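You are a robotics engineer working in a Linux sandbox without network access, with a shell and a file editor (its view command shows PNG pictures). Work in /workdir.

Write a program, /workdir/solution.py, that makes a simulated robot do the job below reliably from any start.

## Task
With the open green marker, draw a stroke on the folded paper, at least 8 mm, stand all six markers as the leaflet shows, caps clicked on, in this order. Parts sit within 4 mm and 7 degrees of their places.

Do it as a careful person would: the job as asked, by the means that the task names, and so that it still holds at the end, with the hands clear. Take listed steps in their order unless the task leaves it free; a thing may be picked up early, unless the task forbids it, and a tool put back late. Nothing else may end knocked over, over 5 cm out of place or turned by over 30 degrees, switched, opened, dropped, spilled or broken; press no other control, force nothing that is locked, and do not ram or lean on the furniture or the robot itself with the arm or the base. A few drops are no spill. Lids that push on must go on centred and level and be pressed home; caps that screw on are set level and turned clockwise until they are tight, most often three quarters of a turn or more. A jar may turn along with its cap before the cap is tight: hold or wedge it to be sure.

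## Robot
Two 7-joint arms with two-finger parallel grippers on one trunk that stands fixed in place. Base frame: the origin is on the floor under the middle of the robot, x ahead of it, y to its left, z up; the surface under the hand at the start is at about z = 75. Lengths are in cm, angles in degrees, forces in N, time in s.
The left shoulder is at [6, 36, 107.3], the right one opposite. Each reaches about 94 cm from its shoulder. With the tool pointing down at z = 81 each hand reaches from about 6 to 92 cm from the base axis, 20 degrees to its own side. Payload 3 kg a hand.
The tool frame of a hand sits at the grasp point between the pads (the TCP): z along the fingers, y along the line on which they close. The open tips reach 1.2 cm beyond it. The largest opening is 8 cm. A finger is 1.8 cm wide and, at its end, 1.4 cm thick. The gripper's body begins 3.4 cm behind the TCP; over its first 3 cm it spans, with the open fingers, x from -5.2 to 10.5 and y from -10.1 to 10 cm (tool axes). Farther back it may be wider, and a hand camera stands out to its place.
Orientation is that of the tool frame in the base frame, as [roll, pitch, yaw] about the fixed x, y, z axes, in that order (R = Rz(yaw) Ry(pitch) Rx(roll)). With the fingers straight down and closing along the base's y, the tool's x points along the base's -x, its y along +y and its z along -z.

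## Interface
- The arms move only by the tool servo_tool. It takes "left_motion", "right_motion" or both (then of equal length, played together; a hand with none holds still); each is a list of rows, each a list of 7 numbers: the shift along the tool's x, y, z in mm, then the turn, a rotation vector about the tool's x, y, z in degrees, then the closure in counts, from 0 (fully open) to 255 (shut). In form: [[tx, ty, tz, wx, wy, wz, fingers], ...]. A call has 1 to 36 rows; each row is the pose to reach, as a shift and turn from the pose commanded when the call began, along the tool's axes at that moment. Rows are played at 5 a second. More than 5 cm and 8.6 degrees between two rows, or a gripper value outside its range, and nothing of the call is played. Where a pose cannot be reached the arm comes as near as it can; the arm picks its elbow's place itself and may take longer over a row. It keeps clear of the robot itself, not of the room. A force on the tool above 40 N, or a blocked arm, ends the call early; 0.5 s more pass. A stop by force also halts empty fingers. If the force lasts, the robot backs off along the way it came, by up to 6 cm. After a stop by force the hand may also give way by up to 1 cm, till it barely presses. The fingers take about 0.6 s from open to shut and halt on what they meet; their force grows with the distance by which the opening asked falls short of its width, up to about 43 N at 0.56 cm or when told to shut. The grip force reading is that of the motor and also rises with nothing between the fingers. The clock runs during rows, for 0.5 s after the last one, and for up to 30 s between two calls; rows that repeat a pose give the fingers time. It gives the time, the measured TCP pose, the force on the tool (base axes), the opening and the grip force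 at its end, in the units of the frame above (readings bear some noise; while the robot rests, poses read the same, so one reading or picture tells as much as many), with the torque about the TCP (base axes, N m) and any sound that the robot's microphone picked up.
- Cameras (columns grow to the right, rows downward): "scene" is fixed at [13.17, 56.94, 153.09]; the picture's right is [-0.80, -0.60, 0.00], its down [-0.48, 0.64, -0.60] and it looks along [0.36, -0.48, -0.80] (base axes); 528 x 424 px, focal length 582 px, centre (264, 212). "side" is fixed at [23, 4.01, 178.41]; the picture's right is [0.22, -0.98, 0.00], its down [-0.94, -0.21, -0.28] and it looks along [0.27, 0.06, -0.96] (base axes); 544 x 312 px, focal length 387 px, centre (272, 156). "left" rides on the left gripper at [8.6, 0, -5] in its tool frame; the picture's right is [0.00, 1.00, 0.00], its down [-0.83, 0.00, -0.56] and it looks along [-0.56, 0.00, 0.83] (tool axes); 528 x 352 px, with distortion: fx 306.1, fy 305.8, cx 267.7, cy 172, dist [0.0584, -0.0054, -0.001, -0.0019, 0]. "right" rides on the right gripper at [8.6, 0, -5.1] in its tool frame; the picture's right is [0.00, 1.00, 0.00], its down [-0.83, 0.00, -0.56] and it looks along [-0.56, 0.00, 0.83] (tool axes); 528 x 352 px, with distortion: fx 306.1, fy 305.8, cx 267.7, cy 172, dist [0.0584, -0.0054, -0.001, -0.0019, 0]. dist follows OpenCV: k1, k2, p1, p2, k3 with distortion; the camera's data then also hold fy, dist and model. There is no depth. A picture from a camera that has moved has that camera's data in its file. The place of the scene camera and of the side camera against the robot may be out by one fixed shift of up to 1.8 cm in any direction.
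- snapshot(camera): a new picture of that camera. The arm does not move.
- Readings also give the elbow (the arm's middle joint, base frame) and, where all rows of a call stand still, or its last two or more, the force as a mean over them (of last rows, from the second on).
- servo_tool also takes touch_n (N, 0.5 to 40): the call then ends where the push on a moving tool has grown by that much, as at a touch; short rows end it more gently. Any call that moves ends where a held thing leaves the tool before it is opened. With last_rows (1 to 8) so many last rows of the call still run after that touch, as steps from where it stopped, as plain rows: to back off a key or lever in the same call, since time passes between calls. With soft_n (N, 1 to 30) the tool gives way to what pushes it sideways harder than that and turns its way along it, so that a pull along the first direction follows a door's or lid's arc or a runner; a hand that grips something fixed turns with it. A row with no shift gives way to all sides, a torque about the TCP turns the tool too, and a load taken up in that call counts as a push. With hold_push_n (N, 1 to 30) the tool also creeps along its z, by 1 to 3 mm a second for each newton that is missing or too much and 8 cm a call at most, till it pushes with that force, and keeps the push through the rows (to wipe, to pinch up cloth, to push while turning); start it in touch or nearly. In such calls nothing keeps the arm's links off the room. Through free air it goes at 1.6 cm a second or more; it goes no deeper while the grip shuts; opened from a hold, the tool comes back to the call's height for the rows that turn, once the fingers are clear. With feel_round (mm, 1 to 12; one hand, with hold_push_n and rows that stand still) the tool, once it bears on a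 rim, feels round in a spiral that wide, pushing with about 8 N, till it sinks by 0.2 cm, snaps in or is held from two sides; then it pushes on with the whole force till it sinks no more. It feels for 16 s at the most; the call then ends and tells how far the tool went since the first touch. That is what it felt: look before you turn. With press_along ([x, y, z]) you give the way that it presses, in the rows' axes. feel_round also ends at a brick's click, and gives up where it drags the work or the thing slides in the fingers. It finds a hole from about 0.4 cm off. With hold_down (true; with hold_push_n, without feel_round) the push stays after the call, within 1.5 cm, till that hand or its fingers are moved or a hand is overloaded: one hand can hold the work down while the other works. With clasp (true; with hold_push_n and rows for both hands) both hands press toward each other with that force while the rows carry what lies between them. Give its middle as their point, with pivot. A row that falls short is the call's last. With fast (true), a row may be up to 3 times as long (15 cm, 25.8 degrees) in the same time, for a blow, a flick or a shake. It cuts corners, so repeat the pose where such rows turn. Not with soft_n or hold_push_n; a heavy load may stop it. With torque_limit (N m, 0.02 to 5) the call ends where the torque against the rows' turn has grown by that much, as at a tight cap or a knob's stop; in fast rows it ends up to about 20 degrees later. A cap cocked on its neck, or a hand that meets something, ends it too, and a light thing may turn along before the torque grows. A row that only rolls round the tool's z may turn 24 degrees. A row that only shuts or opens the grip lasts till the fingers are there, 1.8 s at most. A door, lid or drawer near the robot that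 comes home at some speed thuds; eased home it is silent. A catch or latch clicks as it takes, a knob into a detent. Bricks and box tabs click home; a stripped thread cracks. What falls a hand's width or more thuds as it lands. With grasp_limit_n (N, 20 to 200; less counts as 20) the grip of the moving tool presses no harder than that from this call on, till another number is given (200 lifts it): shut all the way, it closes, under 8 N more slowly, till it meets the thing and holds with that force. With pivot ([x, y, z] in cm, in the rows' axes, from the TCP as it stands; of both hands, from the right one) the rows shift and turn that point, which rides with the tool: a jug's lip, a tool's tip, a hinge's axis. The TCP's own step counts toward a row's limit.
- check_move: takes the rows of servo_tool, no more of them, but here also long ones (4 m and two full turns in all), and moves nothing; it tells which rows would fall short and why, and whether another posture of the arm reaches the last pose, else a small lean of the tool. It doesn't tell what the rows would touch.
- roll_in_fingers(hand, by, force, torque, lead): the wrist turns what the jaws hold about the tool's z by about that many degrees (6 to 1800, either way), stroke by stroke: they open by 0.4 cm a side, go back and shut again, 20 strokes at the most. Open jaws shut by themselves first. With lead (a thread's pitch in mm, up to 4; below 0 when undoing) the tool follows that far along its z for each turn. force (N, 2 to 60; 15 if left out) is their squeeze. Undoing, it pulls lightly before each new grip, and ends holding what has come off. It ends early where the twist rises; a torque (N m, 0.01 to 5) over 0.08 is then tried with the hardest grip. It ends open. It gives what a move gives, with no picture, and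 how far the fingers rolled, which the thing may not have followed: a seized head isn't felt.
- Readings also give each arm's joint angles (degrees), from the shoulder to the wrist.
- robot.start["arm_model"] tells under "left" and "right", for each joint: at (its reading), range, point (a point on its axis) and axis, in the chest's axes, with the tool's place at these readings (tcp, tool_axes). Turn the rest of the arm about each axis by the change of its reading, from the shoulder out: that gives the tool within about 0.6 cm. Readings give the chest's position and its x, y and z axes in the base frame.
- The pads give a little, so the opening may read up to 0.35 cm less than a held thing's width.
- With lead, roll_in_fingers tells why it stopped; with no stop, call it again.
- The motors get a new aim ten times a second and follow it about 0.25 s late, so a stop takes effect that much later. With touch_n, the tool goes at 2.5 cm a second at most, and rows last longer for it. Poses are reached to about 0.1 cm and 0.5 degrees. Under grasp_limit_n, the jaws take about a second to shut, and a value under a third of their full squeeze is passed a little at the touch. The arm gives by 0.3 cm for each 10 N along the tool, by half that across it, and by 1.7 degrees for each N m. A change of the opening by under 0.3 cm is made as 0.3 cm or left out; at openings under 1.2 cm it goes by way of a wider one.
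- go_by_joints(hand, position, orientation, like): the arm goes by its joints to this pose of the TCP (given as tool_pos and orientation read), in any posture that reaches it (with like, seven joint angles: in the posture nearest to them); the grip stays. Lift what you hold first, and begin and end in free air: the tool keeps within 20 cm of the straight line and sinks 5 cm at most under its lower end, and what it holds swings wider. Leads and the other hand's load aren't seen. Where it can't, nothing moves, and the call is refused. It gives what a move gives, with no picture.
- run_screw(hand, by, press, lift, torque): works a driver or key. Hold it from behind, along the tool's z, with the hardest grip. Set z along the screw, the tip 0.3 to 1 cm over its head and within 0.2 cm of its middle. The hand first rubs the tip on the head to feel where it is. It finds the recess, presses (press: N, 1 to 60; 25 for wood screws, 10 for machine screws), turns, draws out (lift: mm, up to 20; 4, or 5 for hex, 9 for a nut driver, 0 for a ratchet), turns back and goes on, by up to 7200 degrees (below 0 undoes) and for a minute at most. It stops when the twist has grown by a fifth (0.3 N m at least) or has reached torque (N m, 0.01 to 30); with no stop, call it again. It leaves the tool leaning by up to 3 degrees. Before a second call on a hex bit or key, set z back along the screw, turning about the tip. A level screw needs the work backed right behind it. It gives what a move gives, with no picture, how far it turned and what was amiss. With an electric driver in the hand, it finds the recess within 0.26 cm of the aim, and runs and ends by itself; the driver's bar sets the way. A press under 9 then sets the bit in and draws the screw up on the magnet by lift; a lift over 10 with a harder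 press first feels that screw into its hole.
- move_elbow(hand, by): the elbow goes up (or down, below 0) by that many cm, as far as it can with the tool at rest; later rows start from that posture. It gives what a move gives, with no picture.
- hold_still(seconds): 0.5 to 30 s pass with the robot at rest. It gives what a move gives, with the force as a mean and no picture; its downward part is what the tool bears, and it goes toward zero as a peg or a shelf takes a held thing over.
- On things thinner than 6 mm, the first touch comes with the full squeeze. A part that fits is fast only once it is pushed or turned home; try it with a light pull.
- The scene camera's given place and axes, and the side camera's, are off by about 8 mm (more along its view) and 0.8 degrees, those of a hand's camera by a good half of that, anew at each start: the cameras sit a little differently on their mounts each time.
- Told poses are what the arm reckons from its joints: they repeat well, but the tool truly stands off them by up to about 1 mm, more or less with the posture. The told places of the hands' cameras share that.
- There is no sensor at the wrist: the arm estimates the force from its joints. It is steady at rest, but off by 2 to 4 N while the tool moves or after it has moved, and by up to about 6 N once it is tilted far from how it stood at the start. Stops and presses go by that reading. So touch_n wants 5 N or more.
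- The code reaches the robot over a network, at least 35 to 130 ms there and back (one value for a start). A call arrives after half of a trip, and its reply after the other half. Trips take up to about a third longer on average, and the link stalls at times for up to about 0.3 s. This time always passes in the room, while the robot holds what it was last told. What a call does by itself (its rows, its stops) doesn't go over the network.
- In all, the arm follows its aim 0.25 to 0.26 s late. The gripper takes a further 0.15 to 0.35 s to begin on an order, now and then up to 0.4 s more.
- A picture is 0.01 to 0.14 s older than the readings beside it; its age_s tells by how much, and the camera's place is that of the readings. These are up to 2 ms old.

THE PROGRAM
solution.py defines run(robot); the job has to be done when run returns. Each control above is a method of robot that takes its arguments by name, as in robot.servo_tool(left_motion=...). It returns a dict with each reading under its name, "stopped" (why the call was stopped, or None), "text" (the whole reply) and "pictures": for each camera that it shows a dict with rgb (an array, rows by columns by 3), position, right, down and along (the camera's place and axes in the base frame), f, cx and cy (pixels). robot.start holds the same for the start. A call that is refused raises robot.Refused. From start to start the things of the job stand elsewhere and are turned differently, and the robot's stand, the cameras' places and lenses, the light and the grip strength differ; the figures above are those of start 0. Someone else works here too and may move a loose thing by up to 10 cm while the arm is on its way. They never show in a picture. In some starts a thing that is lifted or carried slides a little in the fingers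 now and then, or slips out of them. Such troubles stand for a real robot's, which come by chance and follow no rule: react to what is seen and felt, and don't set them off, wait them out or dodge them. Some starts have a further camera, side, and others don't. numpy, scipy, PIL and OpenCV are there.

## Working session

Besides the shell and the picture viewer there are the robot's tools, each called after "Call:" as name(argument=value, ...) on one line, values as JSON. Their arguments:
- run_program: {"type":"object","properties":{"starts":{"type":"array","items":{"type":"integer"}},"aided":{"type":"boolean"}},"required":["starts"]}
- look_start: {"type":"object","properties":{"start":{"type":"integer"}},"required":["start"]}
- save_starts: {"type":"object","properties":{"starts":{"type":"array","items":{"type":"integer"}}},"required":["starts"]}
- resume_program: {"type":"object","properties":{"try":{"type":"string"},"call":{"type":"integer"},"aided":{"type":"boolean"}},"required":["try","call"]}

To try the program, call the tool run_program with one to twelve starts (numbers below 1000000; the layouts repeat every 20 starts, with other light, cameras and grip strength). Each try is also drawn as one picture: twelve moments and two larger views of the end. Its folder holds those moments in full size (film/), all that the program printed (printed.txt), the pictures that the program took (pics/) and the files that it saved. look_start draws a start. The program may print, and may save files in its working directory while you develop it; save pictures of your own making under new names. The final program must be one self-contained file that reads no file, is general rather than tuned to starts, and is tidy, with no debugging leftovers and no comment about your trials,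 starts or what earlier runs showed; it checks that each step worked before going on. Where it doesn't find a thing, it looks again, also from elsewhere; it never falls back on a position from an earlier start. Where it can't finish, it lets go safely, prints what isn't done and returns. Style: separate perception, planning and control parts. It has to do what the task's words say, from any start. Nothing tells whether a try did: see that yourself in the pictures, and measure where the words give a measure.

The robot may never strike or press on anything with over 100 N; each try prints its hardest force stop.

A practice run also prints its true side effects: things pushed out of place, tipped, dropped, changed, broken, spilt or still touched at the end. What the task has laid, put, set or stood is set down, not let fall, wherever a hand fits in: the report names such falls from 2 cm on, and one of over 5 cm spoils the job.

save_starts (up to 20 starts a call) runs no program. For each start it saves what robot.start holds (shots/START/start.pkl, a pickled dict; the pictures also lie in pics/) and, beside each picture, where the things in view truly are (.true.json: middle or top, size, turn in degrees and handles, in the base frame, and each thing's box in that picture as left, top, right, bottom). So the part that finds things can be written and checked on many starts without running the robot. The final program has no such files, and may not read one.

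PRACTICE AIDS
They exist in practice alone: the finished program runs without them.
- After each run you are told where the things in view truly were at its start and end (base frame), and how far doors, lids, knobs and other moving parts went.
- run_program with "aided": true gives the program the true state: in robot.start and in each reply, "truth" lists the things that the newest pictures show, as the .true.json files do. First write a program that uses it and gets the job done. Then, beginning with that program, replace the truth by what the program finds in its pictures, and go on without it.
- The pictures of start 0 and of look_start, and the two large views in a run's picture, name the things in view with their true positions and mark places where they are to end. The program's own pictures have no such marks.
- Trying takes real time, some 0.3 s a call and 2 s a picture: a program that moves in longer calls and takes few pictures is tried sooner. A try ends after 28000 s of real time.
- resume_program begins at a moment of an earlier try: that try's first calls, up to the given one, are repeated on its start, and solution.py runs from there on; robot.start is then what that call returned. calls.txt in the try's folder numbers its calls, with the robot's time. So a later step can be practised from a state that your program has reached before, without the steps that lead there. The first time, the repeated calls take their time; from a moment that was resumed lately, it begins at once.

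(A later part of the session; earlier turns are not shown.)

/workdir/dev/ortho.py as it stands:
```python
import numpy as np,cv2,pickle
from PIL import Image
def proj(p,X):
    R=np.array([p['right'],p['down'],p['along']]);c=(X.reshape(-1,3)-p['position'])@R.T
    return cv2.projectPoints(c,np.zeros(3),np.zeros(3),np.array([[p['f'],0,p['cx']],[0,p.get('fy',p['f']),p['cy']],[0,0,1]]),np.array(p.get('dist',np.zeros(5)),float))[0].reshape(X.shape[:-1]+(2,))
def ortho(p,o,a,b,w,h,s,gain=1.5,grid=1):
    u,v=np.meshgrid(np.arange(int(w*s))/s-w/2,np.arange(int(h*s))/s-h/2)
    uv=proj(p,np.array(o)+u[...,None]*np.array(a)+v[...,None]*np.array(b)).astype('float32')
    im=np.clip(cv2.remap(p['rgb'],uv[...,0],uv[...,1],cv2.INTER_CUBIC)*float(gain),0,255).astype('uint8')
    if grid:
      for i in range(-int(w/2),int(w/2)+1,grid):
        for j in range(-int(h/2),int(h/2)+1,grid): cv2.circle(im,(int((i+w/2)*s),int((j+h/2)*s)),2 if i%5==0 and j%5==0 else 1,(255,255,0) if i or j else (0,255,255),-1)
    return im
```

Call:
run_program(starts=[16,5,9,14,18], aided=true)

```text
start 16: the program ran to its end; ended at 196 s after 132 calls; force stops 0; side effects: none; picture: runs/005_start16/film.png
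truly, at the start (base frame, cm): open green marker middle [47.4, 12.0, 77.5], turned -90.0 degrees; folded paper middle [47.0, -8.9, 76.0], its own corners [[40.7, -5.3, 75.9], [40.7, -12.4, 76.1], [53.1, -12.7, 76.1], [53.1, -5.0, 75.9]], 40% lying open; open black marker middle [47.4, 17.5, 77.5], turned -90.0 degrees; open blue marker middle [47.4, -41.0, 77.5], turned -90.0 degrees; open red marker middle [47.4, -35.5, 77.5], turned -90.0 degrees; open orange marker middle [47.4, 23.0, 77.5], turned -90.0 degrees; capped purple marker middle [47.7, -30.0, 77.5], turned -90.0 degrees; loose black cap middle [54.4, -25.6, 76.7], turned -62.0 degrees; loose blue cap middle [64.4, 16.7, 76.7], turned 44.0 degrees; loose red cap middle [61.9, 11.0, 76.7], turned 28.0 degrees; loose green cap middle [60.7, -35.9, 76.7], turned -52.0 degrees; loose orange cap middle [63.3, -44.4, 76.7], turned 58.0 degrees; marker stand middle [63.0, -9.0, 78.0], turned -90.0 degrees; trying board middle [54.0, -9.0, 76.3], turned -90.0 degrees; marker stand leaflet middle [87.2, -0.9, 88.3], turned -100.0 degrees
truly, at the end (base frame, cm): open green marker middle [47.4, 12.0, 77.5], turned -90.0 degrees; folded paper middle [47.0, -8.9, 76.0], its own corners [[40.7, -5.3, 75.9], [40.7, -12.4, 76.1], [53.1, -12.7, 76.1], [53.1, -5.0, 75.9]], 40% lying open; open black marker middle [47.4, 17.5, 77.5], turned -90.0 degrees; open blue marker middle [47.4, -41.0, 77.5], turned -90.0 degrees; open red marker middle [47.4, -35.5, 77.5], turned -90.0 degrees; open orange marker middle [47.4, 23.0, 77.5], turned -90.0 degrees; capped purple marker middle [47.7, -30.0, 77.5], turned -90.0 degrees; loose black cap middle [54.4, -25.6, 76.7], turned -62.0 degrees; loose blue cap middle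 [64.4, 16.7, 76.7], turned 44.0 degrees; loose red cap middle [61.9, 11.0, 76.7], turned 28.0 degrees; loose green cap middle [60.7, -35.9, 76.7], turned -52.0 degrees; loose orange cap middle [63.3, -44.4, 76.7], turned 58.0 degrees
truly, parts that move: left cabinet drawer slides from 0 (shut) to 330 (open) mm: 0 at the start, 0 to 0 on the way, 0 at the end
.7 qerr 2.7 cost 0.2 plan 0.02 0.01 real 1.8 [ 15.  13.   8. 121.  -2.  46. -36.] None
snap cal -60 35
right dq 35 dt 1.7 qerr 1.7 cost 0.2 plan 0.03 0.01 real 1.3 [ 20.  19.   8. 107. -20.  57. -71.] None
snap cal -110 20
right dq 142 dt 4.3 qerr 0.9 cost 0.3 plan 0.02 0.01 real 2.9 [ 19.  19.   8. 109.   8.  54.  72.] None
snap cal 50 25
right dq 33 dt 1.7 qerr 2.0 cost 0.2 plan 0.02 0.01 real 1.1 [ 14.  12.   5. 122.  41.  38.  88.] None
snap cal 100 5
right dq 176 dt 5.1 qerr 4.3 cost 0.8 plan 0.02 0.01 real 3.9 [  15.    3.   13.  140. -136.   22.  -32.] None
snap cal 170 -20
right dq 59 dt 2.3 qerr 1.4 cost 0.5 plan 0.02 0.01 real 1.8 [  39.   15.   14.  154. -127.   80.  -11.] None
snap cal 180 -50
right dq 127 dt 3.9 qerr 0.3 cost 0.6 plan 0.02 0.01 real 3.4 [  1.  15.  -0. 125.   0.  69.   0.] None
snap top red marker
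right dq 19 dt 2.2 qerr 0.4 cost 0.1 plan 0.02 0.01 real 1.8 [  6.  32.   4. 106.   3.  71.   8.] None
snap top black cap
right dq 84 dt 2.7 qerr 4.7 cost 1.1 plan 0.98 0.02 real 2.5 [-16.  23.  27. 150.   7. -13. -29.] None
snap end0 black cap
right dq 73 dt 2.7 qerr 0.6 cost 0.5 plan 0.04 0.04 real 2.1 [-14.  19.  24. 139.  -7.  23. -98.] None
right dq 83 dt 2.7 qerr 0.8 cost 0.5 plan 0.04 0.04 real 2.4 [  -9.   27.   23.  119.  -18.   61. -181.] None
snap end180 black cap
right dq 125 dt 3.7 qerr 0.7 cost 0.4 plan 0.99 0.03 real 2.9 [ -6.  32.  11. 102.  -8.  75. -56.] None
right dq 58 dt 2.2 qerr 0.8 cost 0.4 plan 0.99 0.03 real 1.5 [-4. 42.  4. 91. -3. 76.  2.] None
snap top green cap
right dq 107 dt 3.5 qerr 0.1 cost 0.7 plan 0.02 0.01 real 2.3 [  25.   26.  -22.  130.   79.   22. -106.] None
snap end0 green cap
right dq 85 dt 2.9 qerr 0.5 cost 1.1 plan 0.03 0.02 real 2.1 [ -22.   33.   21.  112.   -6.   55. -158.] None
right dq 41 dt 1.8 qerr 0.8 cost 1.1 plan 0.03 0.02 real 1.7 [ -39.   45.   48.  108.  -47.   72. -184.] None
snap end180 green cap
right dq 183 dt 5.2 qerr 1.1 cost 0.5 plan 0.02 0.01 real 3.5 [-16.  48.  12.  81. -12.  81.  -0.] None
snap top orange cap
right dq 162 dt 4.8 qerr 1.5 cost 0.4 plan 0.02 0.01 real 3.5 [ -14.   38.    3.  100.    7.   65. -163.] None
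snap end0 orange cap
right dq 136 dt 4.1 qerr 0.8 cost 0.7 plan 0.02 0.02 real 2.7 [  8.  28. -15. 126.  -2.  20. -27.] None
right dq 63 dt 2.2 qerr 0.4 cost 0.7 plan 0.02 0.02 real 1.9 [ 18.  30. -25. 134.  -6.  -2.  36.] None
snap end180 orange cap
right dq 71 dt 3.0 qerr 0.6 cost 0.7 plan 0.02 0.01 real 2.1 [  1. -42. -14. 154. -10.  67.  -5.] None

start 5: the program ran to its end; ended at 185 s after 128 calls; force stops 0; side effects: none; picture: runs/005_start5/film.png
truly, at the start (base frame, cm): open green marker middle [52.4, 22.0, 77.5], turned -90.0 degrees; folded paper middle [52.0, 1.1, 76.0], its own corners [[45.7, 4.7, 75.9], [45.7, -2.4, 76.1], [58.1, -2.7, 76.1], [58.1, 5.0, 75.9]], 40% lying open; open black marker middle [52.4, 27.5, 77.5], turned -90.0 degrees; open blue marker middle [52.4, -31.0, 77.5], turned -90.0 degrees; open red marker middle [52.4, -25.5, 77.5], turned -90.0 degrees; open orange marker middle [52.4, 33.0, 77.5], turned -90.0 degrees; capped purple marker middle [52.8, -20.0, 77.5], turned -90.0 degrees; loose black cap middle [67.3, -18.2, 76.7], turned 1.0 degrees; loose blue cap middle [67.0, 30.5, 77.6], turned -90.0 degrees; loose red cap middle [71.2, 24.1, 76.7], turned -72.0 degrees; loose green cap middle [67.0, -25.5, 77.6], turned -90.0 degrees; loose orange cap middle [62.3, -29.0, 76.7], turned 40.0 degrees; trying board middle [59.0, 1.0, 76.3], turned -90.0 degrees; marker stand middle [68.0, 1.0, 78.0], turned -90.0 degrees
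truly, at the end (base frame, cm): open green marker middle [52.4, 22.0, 77.5], turned -90.0 degrees; folded paper middle [52.0, 1.1, 76.0], its own corners [[45.7, 4.7, 75.9], [45.7, -2.4, 76.1], [58.1, -2.7, 76.1], [58.1, 5.0, 75.9]], 40% lying open; open black marker middle [52.4, 27.5, 77.5], turned -90.0 degrees; open blue marker middle [52.4, -31.0, 77.5], turned -90.0 degrees; open red marker middle [52.4, -25.5, 77.5], turned -90.0 degrees; open orange marker middle [52.4, 33.0, 77.5], turned -90.0 degrees; capped purple marker middle [52.8, -20.0, 77.5], turned -90.0 degrees; loose black cap middle [67.3, -18.2, 76.7], turned 1.0 degrees; loose blue cap middle [67.0, 30.5, 77.6], turned -90.0 degrees; loose red cap middle [71.2, 24.1, 76.7], turned -72.0 degrees; loose green cap middle [67.0, -25.5, 77.6], turned -90.0 degrees; loose orange cap middle [62.3, -29.0, 76.7], turned 40.0 degrees
-21.  69. -68.] None
snap cal -110 20
right dq 149 dt 4.3 qerr 0.9 cost 0.4 plan 0.02 0.01 real 3.2 [21. 36. 14. 84.  1. 63. 82.] None
snap cal 50 25
right dq 46 dt 1.9 qerr 0.6 cost 0.4 plan 0.02 0.01 real 1.4 [ 42.  26. -18. 103.  48.  44.  94.] None
snap cal 100 5
right dq 167 dt 4.8 qerr 1.1 cost 0.8 plan 0.02 0.01 real 3.3 [  23.   16.   11.  124. -118.   25.  -47.] None
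snap cal 170 -20
right dq 53 dt 2.1 qerr 0.7 cost 0.4 plan 0.03 0.01 real 1.7 [  40.   25.   15.  135. -124.   78.  -20.] None
snap cal 180 -50
right dq 127 dt 3.9 qerr 0.6 cost 0.6 plan 0.02 0.01 real 2.7 [  6.  24.   5. 112.   3.  73.   9.] None
snap top red marker
right dq 54 dt 2.1 qerr 0.4 cost 0.2 plan 0.02 0.01 real 1.4 [  5.  34.   3. 110.  44.  41.  63.] None
snap top black cap
right dq 116 dt 3.6 qerr 1.4 cost 0.4 plan 0.02 0.03 real 2.7 [  7.  30.   4. 111.  39.  40. -53.] None
right dq 57 dt 2.0 qerr 1.7 cost 0.4 plan 0.02 0.03 real 1.8 [   9.   36.    4.  108.   37.   37. -109.] None
snap end0 black cap
right dq 92 dt 3.0 qerr 2.3 cost 1.4 plan 0.02 0.04 real 2.0 [ 39.  40. -27. 103.  35.  48. -16.] None
right dq 30 dt 1.5 qerr 2.1 cost 1.4 plan 0.02 0.04 real 1.1 [ 49.  44. -38. 101.  35.  52.  15.] None
right dq 19 dt 1.2 qerr 2.0 cost 1.4 plan 0.02 0.04 real 1.2 [ 56.  48. -45. 100.  36.  54.  35.] None
right dq 55 dt 2.0 qerr 1.1 cost 1.4 plan 0.02 0.04 real 1.5 [ 72.  63. -61.  98.  36.  58.  91.] None
snap end180 black cap
right dq 41 dt 1.7 qerr 1.7 cost 0.6 plan 0.84 0.01 real 1.3 [ 44.  54. -40.  82.  24.  75.  49.] None
right dq 45 dt 1.8 qerr 0.6 cost 0.6 plan 0.84 0.01 real 1.4 [ 14.  55. -10.  65.  11.  89.   3.] None
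snap top green cap
right dq 90 dt 3.0 qerr 2.6 cost 0.6 plan 0.02 0.01 real 2.2 [ 21.  30. -10. 127.  -1.  -1.  14.] None
snap end0 green cap
right dq 182 dt 5.2 qerr 0.8 cost 0.5 plan 0.03 0.02 real 3.8 [   2.   44.    8.   87.   -2.   73. -170.] None
snap end180 green cap
right dq 174 dt 4.9 qerr 0.4 cost 0.4 plan 0.02 0.01 real 3.7 [ 7. 45. -1. 85.  4. 79.  4.] None
snap top orange cap
right dq 148 dt 4.2 qerr 0.2 cost 0.4 plan 0.02 0.01 real 3.4 [   3.   31.   -1.  110.   23.   56. -144.] None
snap end0 orange cap
right dq 148 dt 4.2 qerr 1.0 cost 0.9 plan 1.01 0.02 real 3.3 [ 40.  28. -30. 125.   6.  28.   4.] None
right dq 66 dt 2.3 qerr 0.9 cost 0.9 plan 1.01 0.02 real 1.6 [ 55.  32. -43. 131.  -2.  15.  70.] None
snap end180 orange cap
right dq 76 dt 2.9 qerr 0.2 cost 0.8 plan 0.91 0.02 real 2.3 [ 10. -44. -22. 154. -16.  68.   0.] None

start 9: the program ran to its end; ended at 175 s after 124 calls; force stops 0; side effects: none; picture: runs/005_start9/film.png
truly, at the start (base frame, cm): open green marker middle [57.4, 17.0, 77.5], turned -90.0 degrees; folded paper middle [57.0, -3.9, 76.0], its own corners [[50.7, -0.3, 75.9], [50.7, -7.4, 76.1], [63.1, -7.7, 76.1], [63.1, -0.1, 75.9]], 40% lying open; open black marker middle [57.4, 22.5, 77.5], turned -90.0 degrees; open blue marker middle [57.4, -36.0, 77.5], turned -90.0 degrees; open red marker middle [57.4, -30.5, 77.5], turned -90.0 degrees; open orange marker middle [57.4, 28.0, 77.5], turned -90.0 degrees; capped purple marker middle [57.7, -25.0, 77.5], turned -90.0 degrees; loose black cap middle [64.7, -17.4, 76.7], turned -83.0 degrees; loose blue cap middle [73.6, 24.6, 76.7], turned -74.0 degrees; loose red cap middle [76.2, 20.7, 76.7], turned 42.0 degrees; loose green cap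 middle [75.0, -29.9, 76.7], turned -61.0 degrees; loose orange cap middle [69.3, -35.7, 76.7], turned 34.0 degrees; trying board middle [64.0, -4.0, 76.3], turned -90.0 degrees; marker stand middle [73.0, -4.0, 78.0], turned -90.0 degrees
truly, at the end (base frame, cm): open green marker middle [57.4, 17.0, 77.5], turned -90.0 degrees; folded paper middle [57.0, -3.9, 76.0], its own corners [[50.7, -0.3, 75.9], [50.7, -7.4, 76.1], [63.1, -7.7, 76.1], [63.1, -0.1, 75.9]], 40% lying open; open black marker middle [57.4, 22.5, 77.5], turned -90.0 degrees; open blue marker middle [57.4, -36.0, 77.5], turned -90.0 degrees; open red marker middle [57.4, -30.5, 77.5], turned -90.0 degrees; open orange marker middle [57.4, 28.0, 77.5], turned -90.0 degrees; capped purple marker middle [57.7, -25.0, 77.5], turned -90.0 degrees; loose black cap middle [64.7, -17.4, 76.7], turned -83.0 degrees; loose blue cap middle [73.6, 24.6, 76.7], turned -74.0 degrees; loose red cap middle [76.2, 20.7, 76.7], turned 42.0 degrees; loose green cap middle [75.0, -29.9, 76.7], turned -61.0 degrees; loose orange cap middle [69.3, -35.7, 76.7], turned 34.0 degrees
p cal 0 45
right dq 73 dt 2.6 qerr 2.1 cost 0.2 plan 0.02 0.01 real 1.8 [ 16.  31.   9.  93.  -5.  56. -34.] None
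snap cal -60 35
right dq 41 dt 1.8 qerr 0.8 cost 0.2 plan 0.02 0.01 real 1.2 [ 22.  40.   8.  74. -21.  70. -74.] None
snap cal -110 20
right dq 147 dt 4.3 qerr 1.7 cost 0.3 plan 0.02 0.01 real 3.2 [22. 40.  6. 76.  6. 67. 74.] None
snap cal 50 25
right dq 40 dt 1.8 qerr 1.1 cost 0.3 plan 0.03 0.01 real 1.3 [ 35.  31. -18.  96.  47.  49.  91.] None
snap cal 100 5
right dq 172 dt 4.9 qerr 1.2 cost 0.9 plan 0.03 0.02 real 3.7 [   8.   19.   20.  120. -126.   21.  -48.] None
snap cal 170 -20
right dq 54 dt 2.1 qerr 0.6 cost 0.3 plan 0.02 0.01 real 1.6 [  28.   25.   17.  136. -134.   75.  -19.] None
snap cal 180 -50
right dq 134 dt 4.0 qerr 0.3 cost 0.6 plan 0.02 0.01 real 2.6 [ -0.  31.   6. 101.  -0.  78.   6.] None
snap top red marker
right dq 32 dt 2.0 qerr 0.4 cost 0.3 plan 0.02 0.01 real 1.9 [11. 53.  5. 69.  4. 87. 14.] None
snap top black cap
right dq 55 dt 2.1 qerr 0.4 cost 0.6 plan 0.83 0.02 real 2.2 [ 23.  32.  -6. 113.   1.  31.  14.] None
right dq 33 dt 1.5 qerr 2.0 cost 0.6 plan 0.83 0.02 real 1.1 [ 29.  31. -11. 128.  -0.  -2.  14.] None
snap end0 black cap
right dq 124 dt 3.8 qerr 0.4 cost 0.5 plan 0.03 0.04 real 3.0 [  14.   31.    4.  104.   -2.   54. -111.] None
right dq 57 dt 2.1 qerr 2.2 cost 0.5 plan 0.03 0.04 real 1.6 [   8.   44.   11.   88.   -4.   73. -168.] None
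snap end180 black cap
right dq 159 dt 4.5 qerr 1.3 cost 0.5 plan 0.92 0.04 real 3.7 [-2. 40.  4. 90. 23. 63. -9.] None
right dq 71 dt 2.4 qerr 0.6 cost 0.5 plan 0.92 0.04 real 1.9 [-4. 45.  0. 89. 37. 54. 62.] None
snap top green cap
right dq 112 dt 3.5 qerr 1.2 cost 0.3 plan 0.02 0.01 real 2.6 [ -0.  39.   7. 108.  27.  12. -51.] None
snap end0 green cap
right dq 83 dt 2.9 qerr 1.3 cost 1.7 plan 0.02 0.02 real 2.0 [  -6.   53.   13.   75.   -3.   67. -135.] None
right dq 42 dt 1.7 qerr 1.4 cost 1.7 plan 0.02 0.02 real 1.3 [  -5.   64.   20.   54.  -18.   88. -177.] None
snap end180 green cap
right dq 178 dt 5.0 qerr 2.3 cost 1.1 plan 0.02 0.01 real 4.0 [-0. 61.  1. 57. -1. 92.  1.] None
snap top orange cap
right dq 141 dt 4.1 qerr 1.3 cost 0.4 plan 0.02 0.01 real 3.4 [  -5.   42.    1.   93.   21.   62. -141.] None
snap end0 orange cap
right dq 229 dt 6.2 qerr 1.9 cost 0.6 plan 0.02 0.02 real 4.2 [ 19.  34. -18. 116. -30.  22.  88.] None
snap end180 orange cap
right dq 92 dt 3.1 qerr 0.5 cost 0.7 plan 0.04 0.03 real 2.3 [  2. -42. -14. 154. -10.  67.  -5.] None

start 14: the program ran to its end; ended at 172 s after 125 calls; force stops 0; side effects: none; picture: runs/005_start14/film.png
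truly, at the start (base frame, cm): open green marker middle [52.4, 22.0, 77.5], turned -90.0 degrees; folded paper middle [52.0, 1.1, 76.0], its own corners [[45.7, 4.7, 75.9], [45.7, -2.4, 76.1], [58.1, -2.7, 76.1], [58.1, 5.0, 75.9]], 40% lying open; open black marker middle [52.4, 27.5, 77.5], turned -90.0 degrees; open blue marker middle [52.4, -31.0, 77.5], turned -90.0 degrees; open red marker middle [52.4, -25.5, 77.5], turned -90.0 degrees; open orange marker middle [52.4, 33.0, 77.5], turned -90.0 degrees; capped purple marker middle [52.7, -20.0, 77.5], turned -90.0 degrees; loose black cap middle [66.2, -18.4, 76.7], turned -57.0 degrees; loose blue cap middle [67.0, 33.5, 76.7], turned -42.0 degrees; loose red cap middle [71.4, 26.8, 76.7], turned 58.0 degrees; loose green cap middle [69.3, -25.6, 76.7], turned -44.0 degrees; loose orange cap middle [61.7, -31.4, 76.7], turned 62.0 degrees; trying board middle [59.0, 1.0, 76.3], turned -90.0 degrees; marker stand middle [68.0, 1.0, 78.0], turned -90.0 degrees; small whiteboard middle [78.5, 55.0, 75.4], turned -87.0 degrees
truly, at the end (base frame, cm): open green marker middle [52.4, 22.0, 77.5], turned -90.0 degrees; folded paper middle [52.0, 1.1, 76.0], its own corners [[45.7, 4.7, 75.9], [45.7, -2.4, 76.1], [58.1, -2.7, 76.1], [58.1, 5.0, 75.9]], 40% lying open; open black marker middle [52.4, 27.5, 77.5], turned -90.0 degrees; open blue marker middle [52.4, -31.0, 77.5], turned -90.0 degrees; open red marker middle [52.4, -25.5, 77.5], turned -90.0 degrees; open orange marker middle [52.4, 33.0, 77.5], turned -90.0 degrees; capped purple marker middle [52.7, -20.0, 77.5], turned -90.0 degrees; loose black cap middle [66.2, -18.4, 76.7], turned -57.0 degrees; loose blue cap middle [67.0, 33.5, 76.7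], turned -42.0 degrees; loose red cap middle [71.4, 26.8, 76.7], turned 58.0 degrees; loose green cap middle [69.3, -25.6, 76.7], turned -44.0 degrees; loose orange cap middle [61.7, -31.4, 76.7], turned 62.0 degrees
l 3.0 [26. 35.  8. 83.  5. 63. 79.] None
snap cal 50 25
right dq 38 dt 2.5 qerr 1.0 cost 0.3 plan 0.02 0.01 real 1.8 [ 36.  25. -11. 104.  44.  42.  96.] None
snap cal 100 5
right dq 162 dt 4.6 qerr 1.0 cost 0.8 plan 0.02 0.01 real 3.3 [  20.   16.   15.  124. -118.   25.  -48.] None
snap cal 170 -20
right dq 53 dt 2.1 qerr 0.7 cost 0.4 plan 0.02 0.01 real 1.4 [  38.   26.   17.  135. -125.   79.  -21.] None
snap cal 180 -50
right dq 129 dt 3.9 qerr 1.0 cost 0.6 plan 0.02 0.01 real 3.3 [  8.  24.   3. 112.   4.  73.   8.] None
snap top red marker
right dq 49 dt 2.2 qerr 0.6 cost 0.5 plan 0.02 0.01 real 1.6 [12. 55.  2. 63.  5. 91. 13.] None
snap top black cap
right dq 88 dt 2.9 qerr 0.7 cost 0.5 plan 0.95 0.01 real 2.4 [ -0.  31.  16. 125.   4.   2. -25.] None
snap end0 black cap
right dq 74 dt 2.4 qerr 0.5 cost 0.7 plan 0.99 0.03 real 2.1 [ -8.  37.  25. 107. -15.  43. -98.] None
right dq 53 dt 2.2 qerr 1.0 cost 0.7 plan 0.99 0.03 real 2.1 [ -10.   47.   34.   91.  -28.   69. -150.] None
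right dq 26 dt 1.4 qerr 1.4 cost 0.7 plan 0.99 0.03 real 1.1 [ -10.   53.   38.   83.  -35.   81. -177.] None
snap end180 black cap
right dq 85 dt 2.8 qerr 0.4 cost 1.7 plan 1.05 0.05 real 1.9 [ -2.  50.  24.  77. -16.  98. -91.] None
right dq 100 dt 3.1 qerr 2.2 cost 1.7 plan 1.05 0.05 real 2.2 [ 5. 63.  5. 52. -0. 94.  9.] None
snap top green cap
right dq 90 dt 3.0 qerr 0.7 cost 0.5 plan 0.02 0.01 real 2.4 [  9.  34.   1. 116.  50.  17. -82.] None
snap end0 green cap
right dq 87 dt 2.9 qerr 0.3 cost 2.6 plan 0.02 0.02 real 2.4 [ 38.  42. -33. 105.  48.  47.   6.] None
right dq 66 dt 2.3 qerr 2.5 cost 2.6 plan 0.02 0.02 real 1.9 [ 58.  63. -59.  93.  48.  67.  72.] None
right dq 30 dt 1.6 qerr 2.8 cost 2.6 plan 0.02 0.02 real 1.2 [ 64.  75. -69.  88.  49.  74. 103.] None
snap end180 green cap
right dq 52 dt 2.1 qerr 1.6 cost 0.5 plan 0.02 0.02 real 1.4 [ 44.  56. -46.  87.  32.  77.  51.] None
right dq 57 dt 2.0 qerr 1.4 cost 0.5 plan 0.02 0.02 real 1.4 [ 21.  46. -22.  87.  16.  80.  -6.] None
snap top orange cap
right dq 155 dt 4.4 qerr 1.8 cost 0.4 plan 0.02 0.01 real 3.1 [   3.   34.   -2.  107.   15.   61. -160.] None
snap end0 orange cap
right dq 139 dt 4.1 qerr 1.1 cost 0.8 plan 0.02 0.02 real 3.2 [ 31.  27. -23. 130.   5.  19. -20.] None
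right dq 61 dt 2.2 qerr 1.9 cost 0.8 plan 0.02 0.02 real 2.2 [ 42.  30. -33. 137.   1.  -1.  42.] None
snap end180 orange cap
right dq 73 dt 2.9 qerr 0.7 cost 0.7 plan 0.02 0.01 real 2.1 [  4. -42. -17. 154. -12.  67.  -3.] None

start 18: the program ran to its end; ended at 201 s after 134 calls; force stops 0; side effects: none; picture: runs/005_start18/film.png
truly, at the start (base frame, cm): open green marker middle [42.4, 17.0, 77.5], turned -90.0 degrees; folded paper middle [42.0, -3.9, 76.0], its own corners [[35.7, -0.3, 75.9], [35.7, -7.4, 76.1], [48.1, -7.7, 76.1], [48.1, 0.0, 75.9]], 40% lying open; open black marker middle [42.4, 22.5, 77.5], turned -90.0 degrees; open blue marker middle [42.4, -36.0, 77.5], turned -90.0 degrees; open red marker middle [42.4, -30.5, 77.5], turned -90.0 degrees; open orange marker middle [42.4, 28.0, 77.5], turned -90.0 degrees; capped purple marker middle [42.8, -25.0, 77.5], turned -90.0 degrees; loose black cap middle [51.5, -18.9, 76.7], turned -72.0 degrees; loose blue cap middle [60.1, 24.4, 76.7], turned 45.0 degrees; loose red cap middle [58.0, 15.7, 76.7], turned 35.0 degrees; loose green cap middle [55.1, -31.6, 76.7], turned 68.0 degrees; loose orange cap middle [51.8, -37.2, 76.7], turned -63.0 degrees; marker stand middle [58.0, -4.0, 78.0], turned -90.0 degrees; trying board middle [49.0, -4.0, 76.3], turned -90.0 degrees; marker stand leaflet middle [81.8, 9.5, 88.3], turned -107.0 degrees; small whiteboard middle [68.5, 50.0, 75.4], turned -87.0 degrees
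truly, at the end (base frame, cm): open green marker middle [42.4, 17.0, 77.5], turned -90.0 degrees; folded paper middle [42.0, -3.9, 76.0], its own corners [[35.7, -0.3, 75.9], [35.7, -7.4, 76.1], [48.1, -7.7, 76.1], [48.1, 0.0, 75.9]], 40% lying open; open black marker middle [42.4, 22.5, 77.5], turned -90.0 degrees; open blue marker middle [42.4, -36.0, 77.5], turned -90.0 degrees; open red marker middle [42.4, -30.5, 77.5], turned -90.0 degrees; open orange marker middle [42.4, 28.0, 77.5], turned -90.0 degrees; capped purple marker middle [42.8, -25.0, 77.5], turned -90.0 degrees; loose black cap middle [51.5, -18.9, 76.7], turned -72.0 degrees; loose blue cap middle [60.1, 24.4, 76.7], turned 45.0 degrees; loose red cap middle [58.0, 15.7, 76.7], turned 35.0 degrees; loose green cap middle [55.1, -31.6, 76.7], turned 68.0 degrees; loose orange cap middle [51.8, -37.2, 76.7], turned -63.0 degrees
   0.   11.  144. -123.   27.  -37.] None
snap cal 170 -20
right dq 57 dt 2.4 qerr 0.3 cost 0.4 plan 0.03 0.02 real 1.5 [  47.   17.   17.  151. -115.   83.  -13.] None
snap cal 180 -50
right dq 119 dt 3.8 qerr 3.8 cost 0.5 plan 0.02 0.01 real 2.7 [  4.   9.   2. 135.   3.  65.   5.] None
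snap top red marker
right dq 25 dt 2.5 qerr 0.5 cost 0.2 plan 0.02 0.01 real 1.7 [ 11.  30.   6. 110.   6.  69.  14.] None
snap top black cap
right dq 33 dt 1.7 qerr 0.7 cost 1.1 plan 1.47 0.05 real 1.5 [ -4.  27.  27. 121. -28.  57.  35.] None
right dq 9 dt 1.1 qerr 0.6 cost 1.1 plan 1.47 0.05 real 0.7 [ -9.  26.  33. 124. -37.  53.  40.] None
right dq 20 dt 1.2 qerr 2.4 cost 1.1 plan 1.47 0.05 real 1.0 [-20.  26.  43. 132. -57.  45.  52.] None
right dq 37 dt 1.7 qerr 2.2 cost 1.1 plan 1.47 0.05 real 1.2 [-42.  32.  55. 140. -92.  28.  73.] None
right dq 15 dt 1.2 qerr 1.2 cost 1.1 plan 1.47 0.05 real 0.8 [ -49.   38.   58.  140. -107.   24.   82.] None
snap end0 black cap
right dq 177 dt 5.3 qerr 0.3 cost 0.8 plan 0.04 0.04 real 3.4 [-12.  18.  37. 131. -37.  52. -95.] None
right dq 76 dt 2.5 qerr 1.3 cost 0.8 plan 0.04 0.04 real 1.8 [  -0.   26.   21.  121.   -9.   59. -171.] None
snap end180 black cap
right dq 122 dt 3.9 qerr 0.9 cost 0.4 plan 1.10 0.03 real 3.1 [ -2.  26.  12. 112.  -4.  70. -49.] None
right dq 55 dt 2.1 qerr 0.5 cost 0.4 plan 1.10 0.03 real 1.6 [ -2.  33.   6. 106.  -1.  70.   5.] None
snap top green cap
right dq 167 dt 4.9 qerr 2.2 cost 0.4 plan 0.04 0.02 real 3.4 [  -3.   26.    6.  121.    9.   55. -162.] None
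snap end0 green cap
right dq 139 dt 4.3 qerr 0.4 cost 1.0 plan 0.03 0.03 real 3.1 [ 31.  19. -23. 143.   0.  11. -22.] None
right dq 62 dt 2.2 qerr 6.7 cost 1.0 plan 0.03 0.03 real 2.4 [ 47.  25. -37. 150.  -3.  -9.  40.] None
snap end180 green cap
right dq 55 dt 2.3 qerr 1.4 cost 0.4 plan 0.03 0.02 real 1.6 [ 22.  23. -20. 128.   5.  45.   7.] None
right dq 21 dt 1.3 qerr 0.7 cost 0.4 plan 0.03 0.02 real 1.2 [ 10.  29. -12. 115.   5.  66.  -5.] None
snap top orange cap
right dq 109 dt 3.6 qerr 2.0 cost 1.0 plan 0.02 0.01 real 2.6 [  48.   21.  -43.  144.  101.   21. -114.] None
snap end0 orange cap
right dq 59 dt 2.5 qerr 1.7 cost 0.9 plan 0.02 0.02 real 1.6 [   9.   17.  -14.  139.   42.   37. -147.] None
right dq 67 dt 2.4 qerr 0.4 cost 0.9 plan 0.02 0.02 real 1.6 [ -27.   25.   28.  128.  -26.   56. -186.] None
snap end180 orange cap
right dq 170 dt 5.0 qerr 0.4 cost 0.7 plan 0.02 0.02 real 3.5 [-17. -41.   3. 154.   2.  66. -16.] None
```

```bash
cd /workdir; grep -h -E "REFUSED|noroute|skip end" runs/005*/printed.txt; cat > dev/crops.py <<'E'
import sys,glob;sys.path.insert(0,'dev')
from ortho import *
rows=[]
for f in sorted(glob.glob('runs/00[45]*/log.pkl')):
    L=pickle.load(open(f,'rb'));row=[]
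    for col in sys.argv[1:]:
      for k in('top','end0','end180'):
        d=[d for d in L if d['name']==f'{k} {col} cap']
        if not d: row.append(np.zeros((260,260,3),'uint8'));continue
        p=d[0]['pic'];u,v=proj(p,np.array([d[0]['truth'][f'loose {col} cap']['centre']]))[0].astype(int)
        im=p['rgb'][v-52:v+52,u-52:u+52].astype(float); m=np.median(im[42:62,42:62],axis=(0,1));b=np.median(im[:10],axis=(0,1))
        im=(np.clip(im/np.percentile(im,97),0,1)**.7*255).astype('uint8')
        im=cv2.resize(im[::-1,::-1],(260,260),interpolation=cv2.INTER_CUBIC);cv2.putText(im,f"{m.astype(int)} {b.astype(int)}",(2,12),0,.45,(255,0,0));row.append(im)
    rows.append(np.hstack(row))
Image.fromarray(np.vstack(rows)).save('/tmp/a.png')
E
python3 dev/crops.py black green
```

```text
skip end red cap 0
```

View /tmp/a.png

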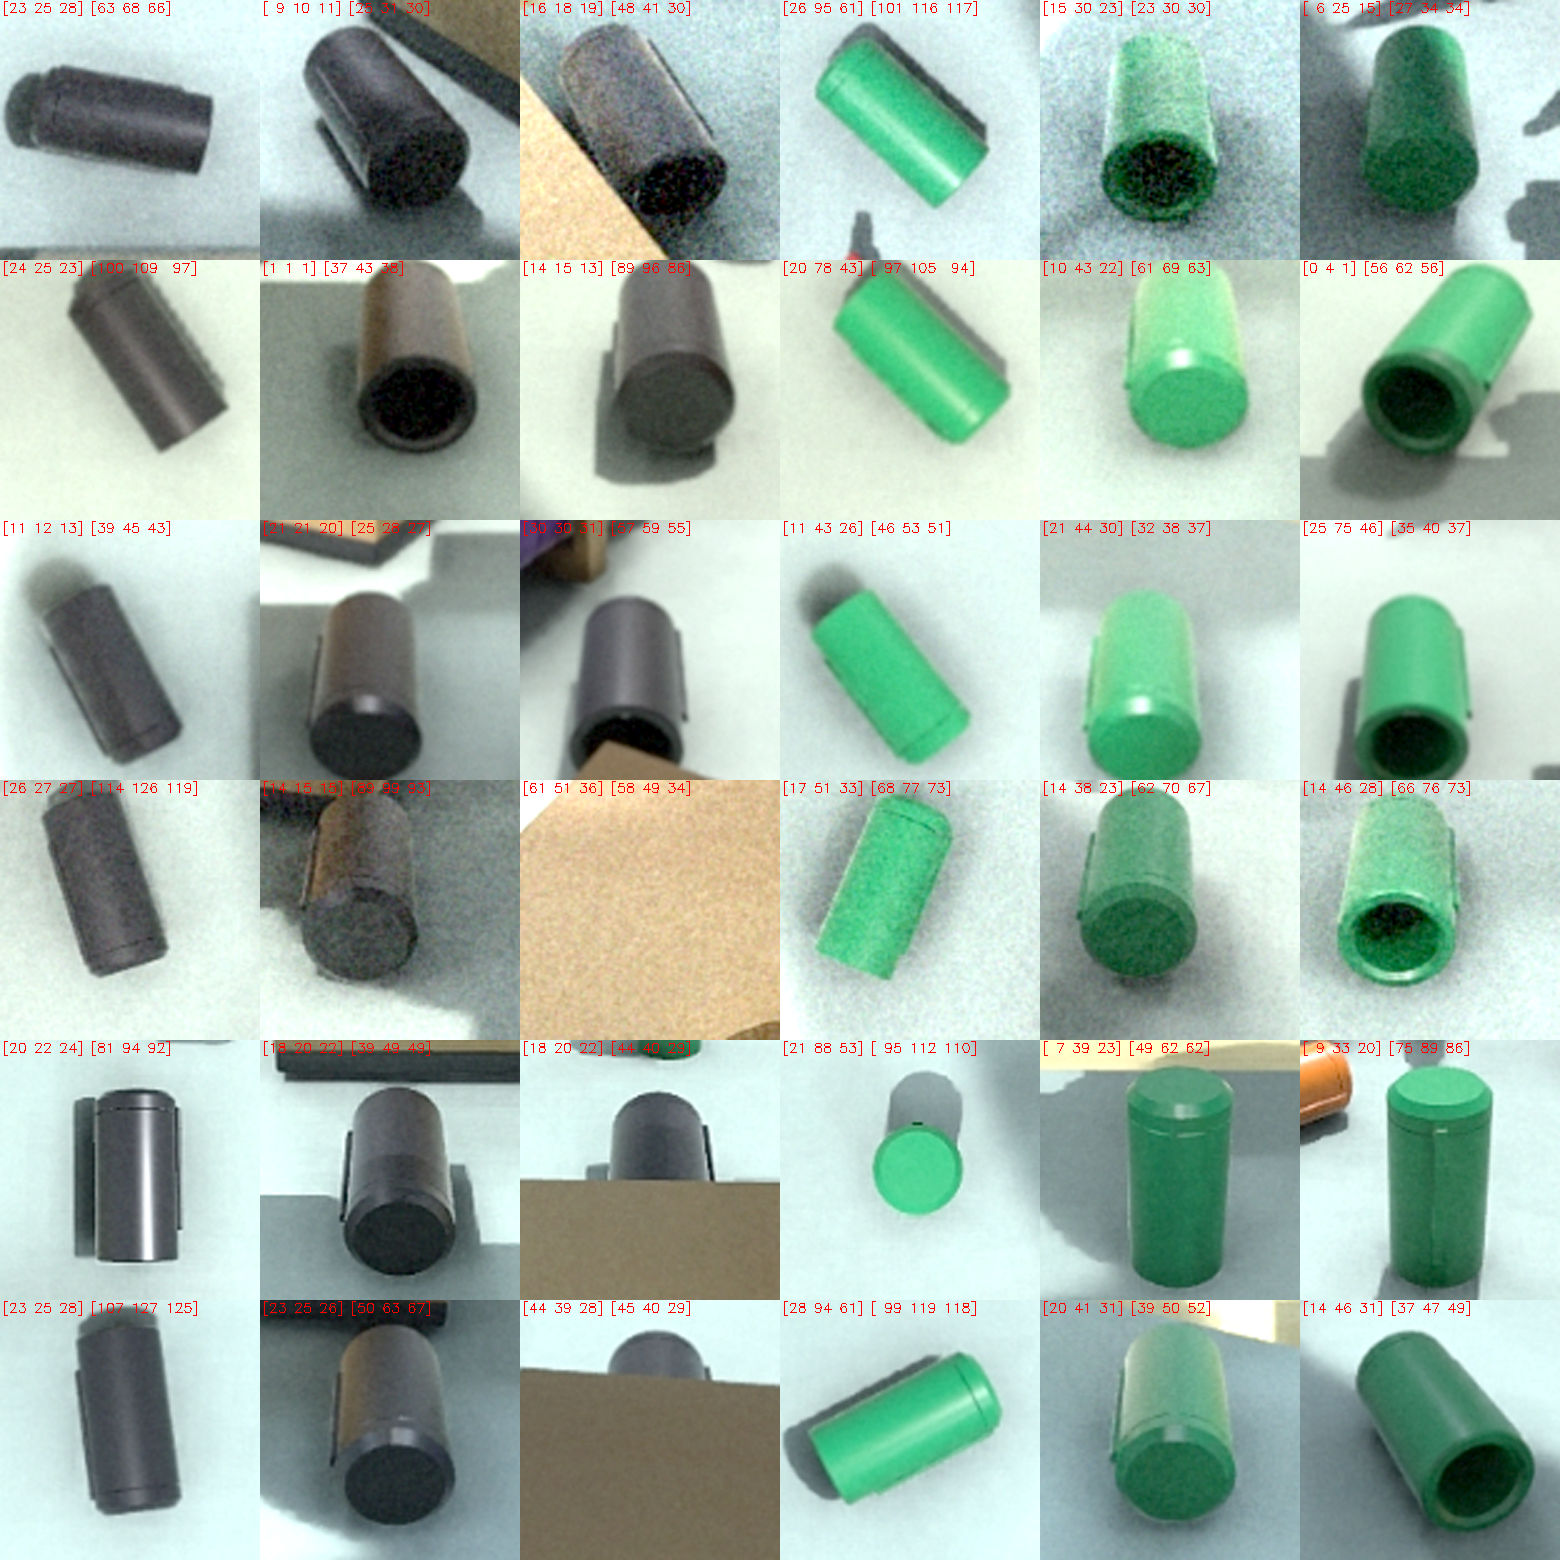

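```bash
cd /workdir; cat > dev/cols.py <<'E'
import sys,glob,json;sys.path.insert(0,'dev')
from ortho import *
C=['black','blue','red','green','orange','purple']
D={'black':(0,0,0),'blue':(0,0,255),'red':(255,0,0),'green':(0,160,0),'orange':(255,140,0),'purple':(160,0,200),'board':(0,200,200),'wood':(140,90,40),'table':(190,190,0),'paper':(170,170,170)}
im=np.full((1000,1100,3),255,'uint8');S=200;O=(400,550)
for k in np.arange(-2,3.6,.5):
    cv2.line(im,(int(O[0]+k*S),0),(int(O[0]+k*S),999),(220,)*3 if k else (120,)*3);cv2.line(im,(0,int(O[1]-k*S)),(1099,int(O[1]-k*S)),(220,)*3 if k else (120,)*3)
def add(p,X,c,big=0):
    u,v=proj(p,np.array([X],float))[0].round().astype(int)
    if not(5<u<520 and 5<v<260) or (X-p['position'])@p['along']<3:return
    m=np.median(p['rgb'][v-1:v+2,u-1:u+2].reshape(-1,3),0)+3
    cv2.circle(im,(int(O[0]+S*np.log(m[0]/m[1])),int(O[1]-S*np.log(m[2]/m[1]))),4 if big else 2,D[c],1 if big else -1)
items=[]
for f in sorted(glob.glob('runs/00[45]*/log.pkl')):
    items+=[(d['pic'],d['truth']) for d in pickle.load(open(f,'rb')) if d['name'][:3] in('top','sid','ove','cal')]
for s in range(20):
    d=pickle.load(open(f'shots/{s}/start.pkl','rb'));T={t['name']:t for f in glob.glob(f'shots/{s}/pics/*.true.json') for t in json.load(open(f))['things']}
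    items+=[(d['pictures'][h],T) for h in('left','right')]
for p,T in items:
    c=np.array(T['marker stand']['centre'])
    for i,k in enumerate(C):
        add(p,c+[-2,11.25-4.5*i,2.1],k,1)
        if f'loose {k} cap' in T:add(p,np.array(T[f'loose {k} cap']['centre']),k)
    for y in(-9,0,9):add(p,c+[0,y,2.1],'wood')
    for y in(-14,14,-36,36):add(p,c+[-16,y,-2.1],'board');add(p,c+[8.5,y,-3],'table')
    add(p,c+[-17,0,-2],'paper')
Image.fromarray(im).save('/tmp/a.png')
E
python3 dev/cols.py
```

```text
(no output)
```

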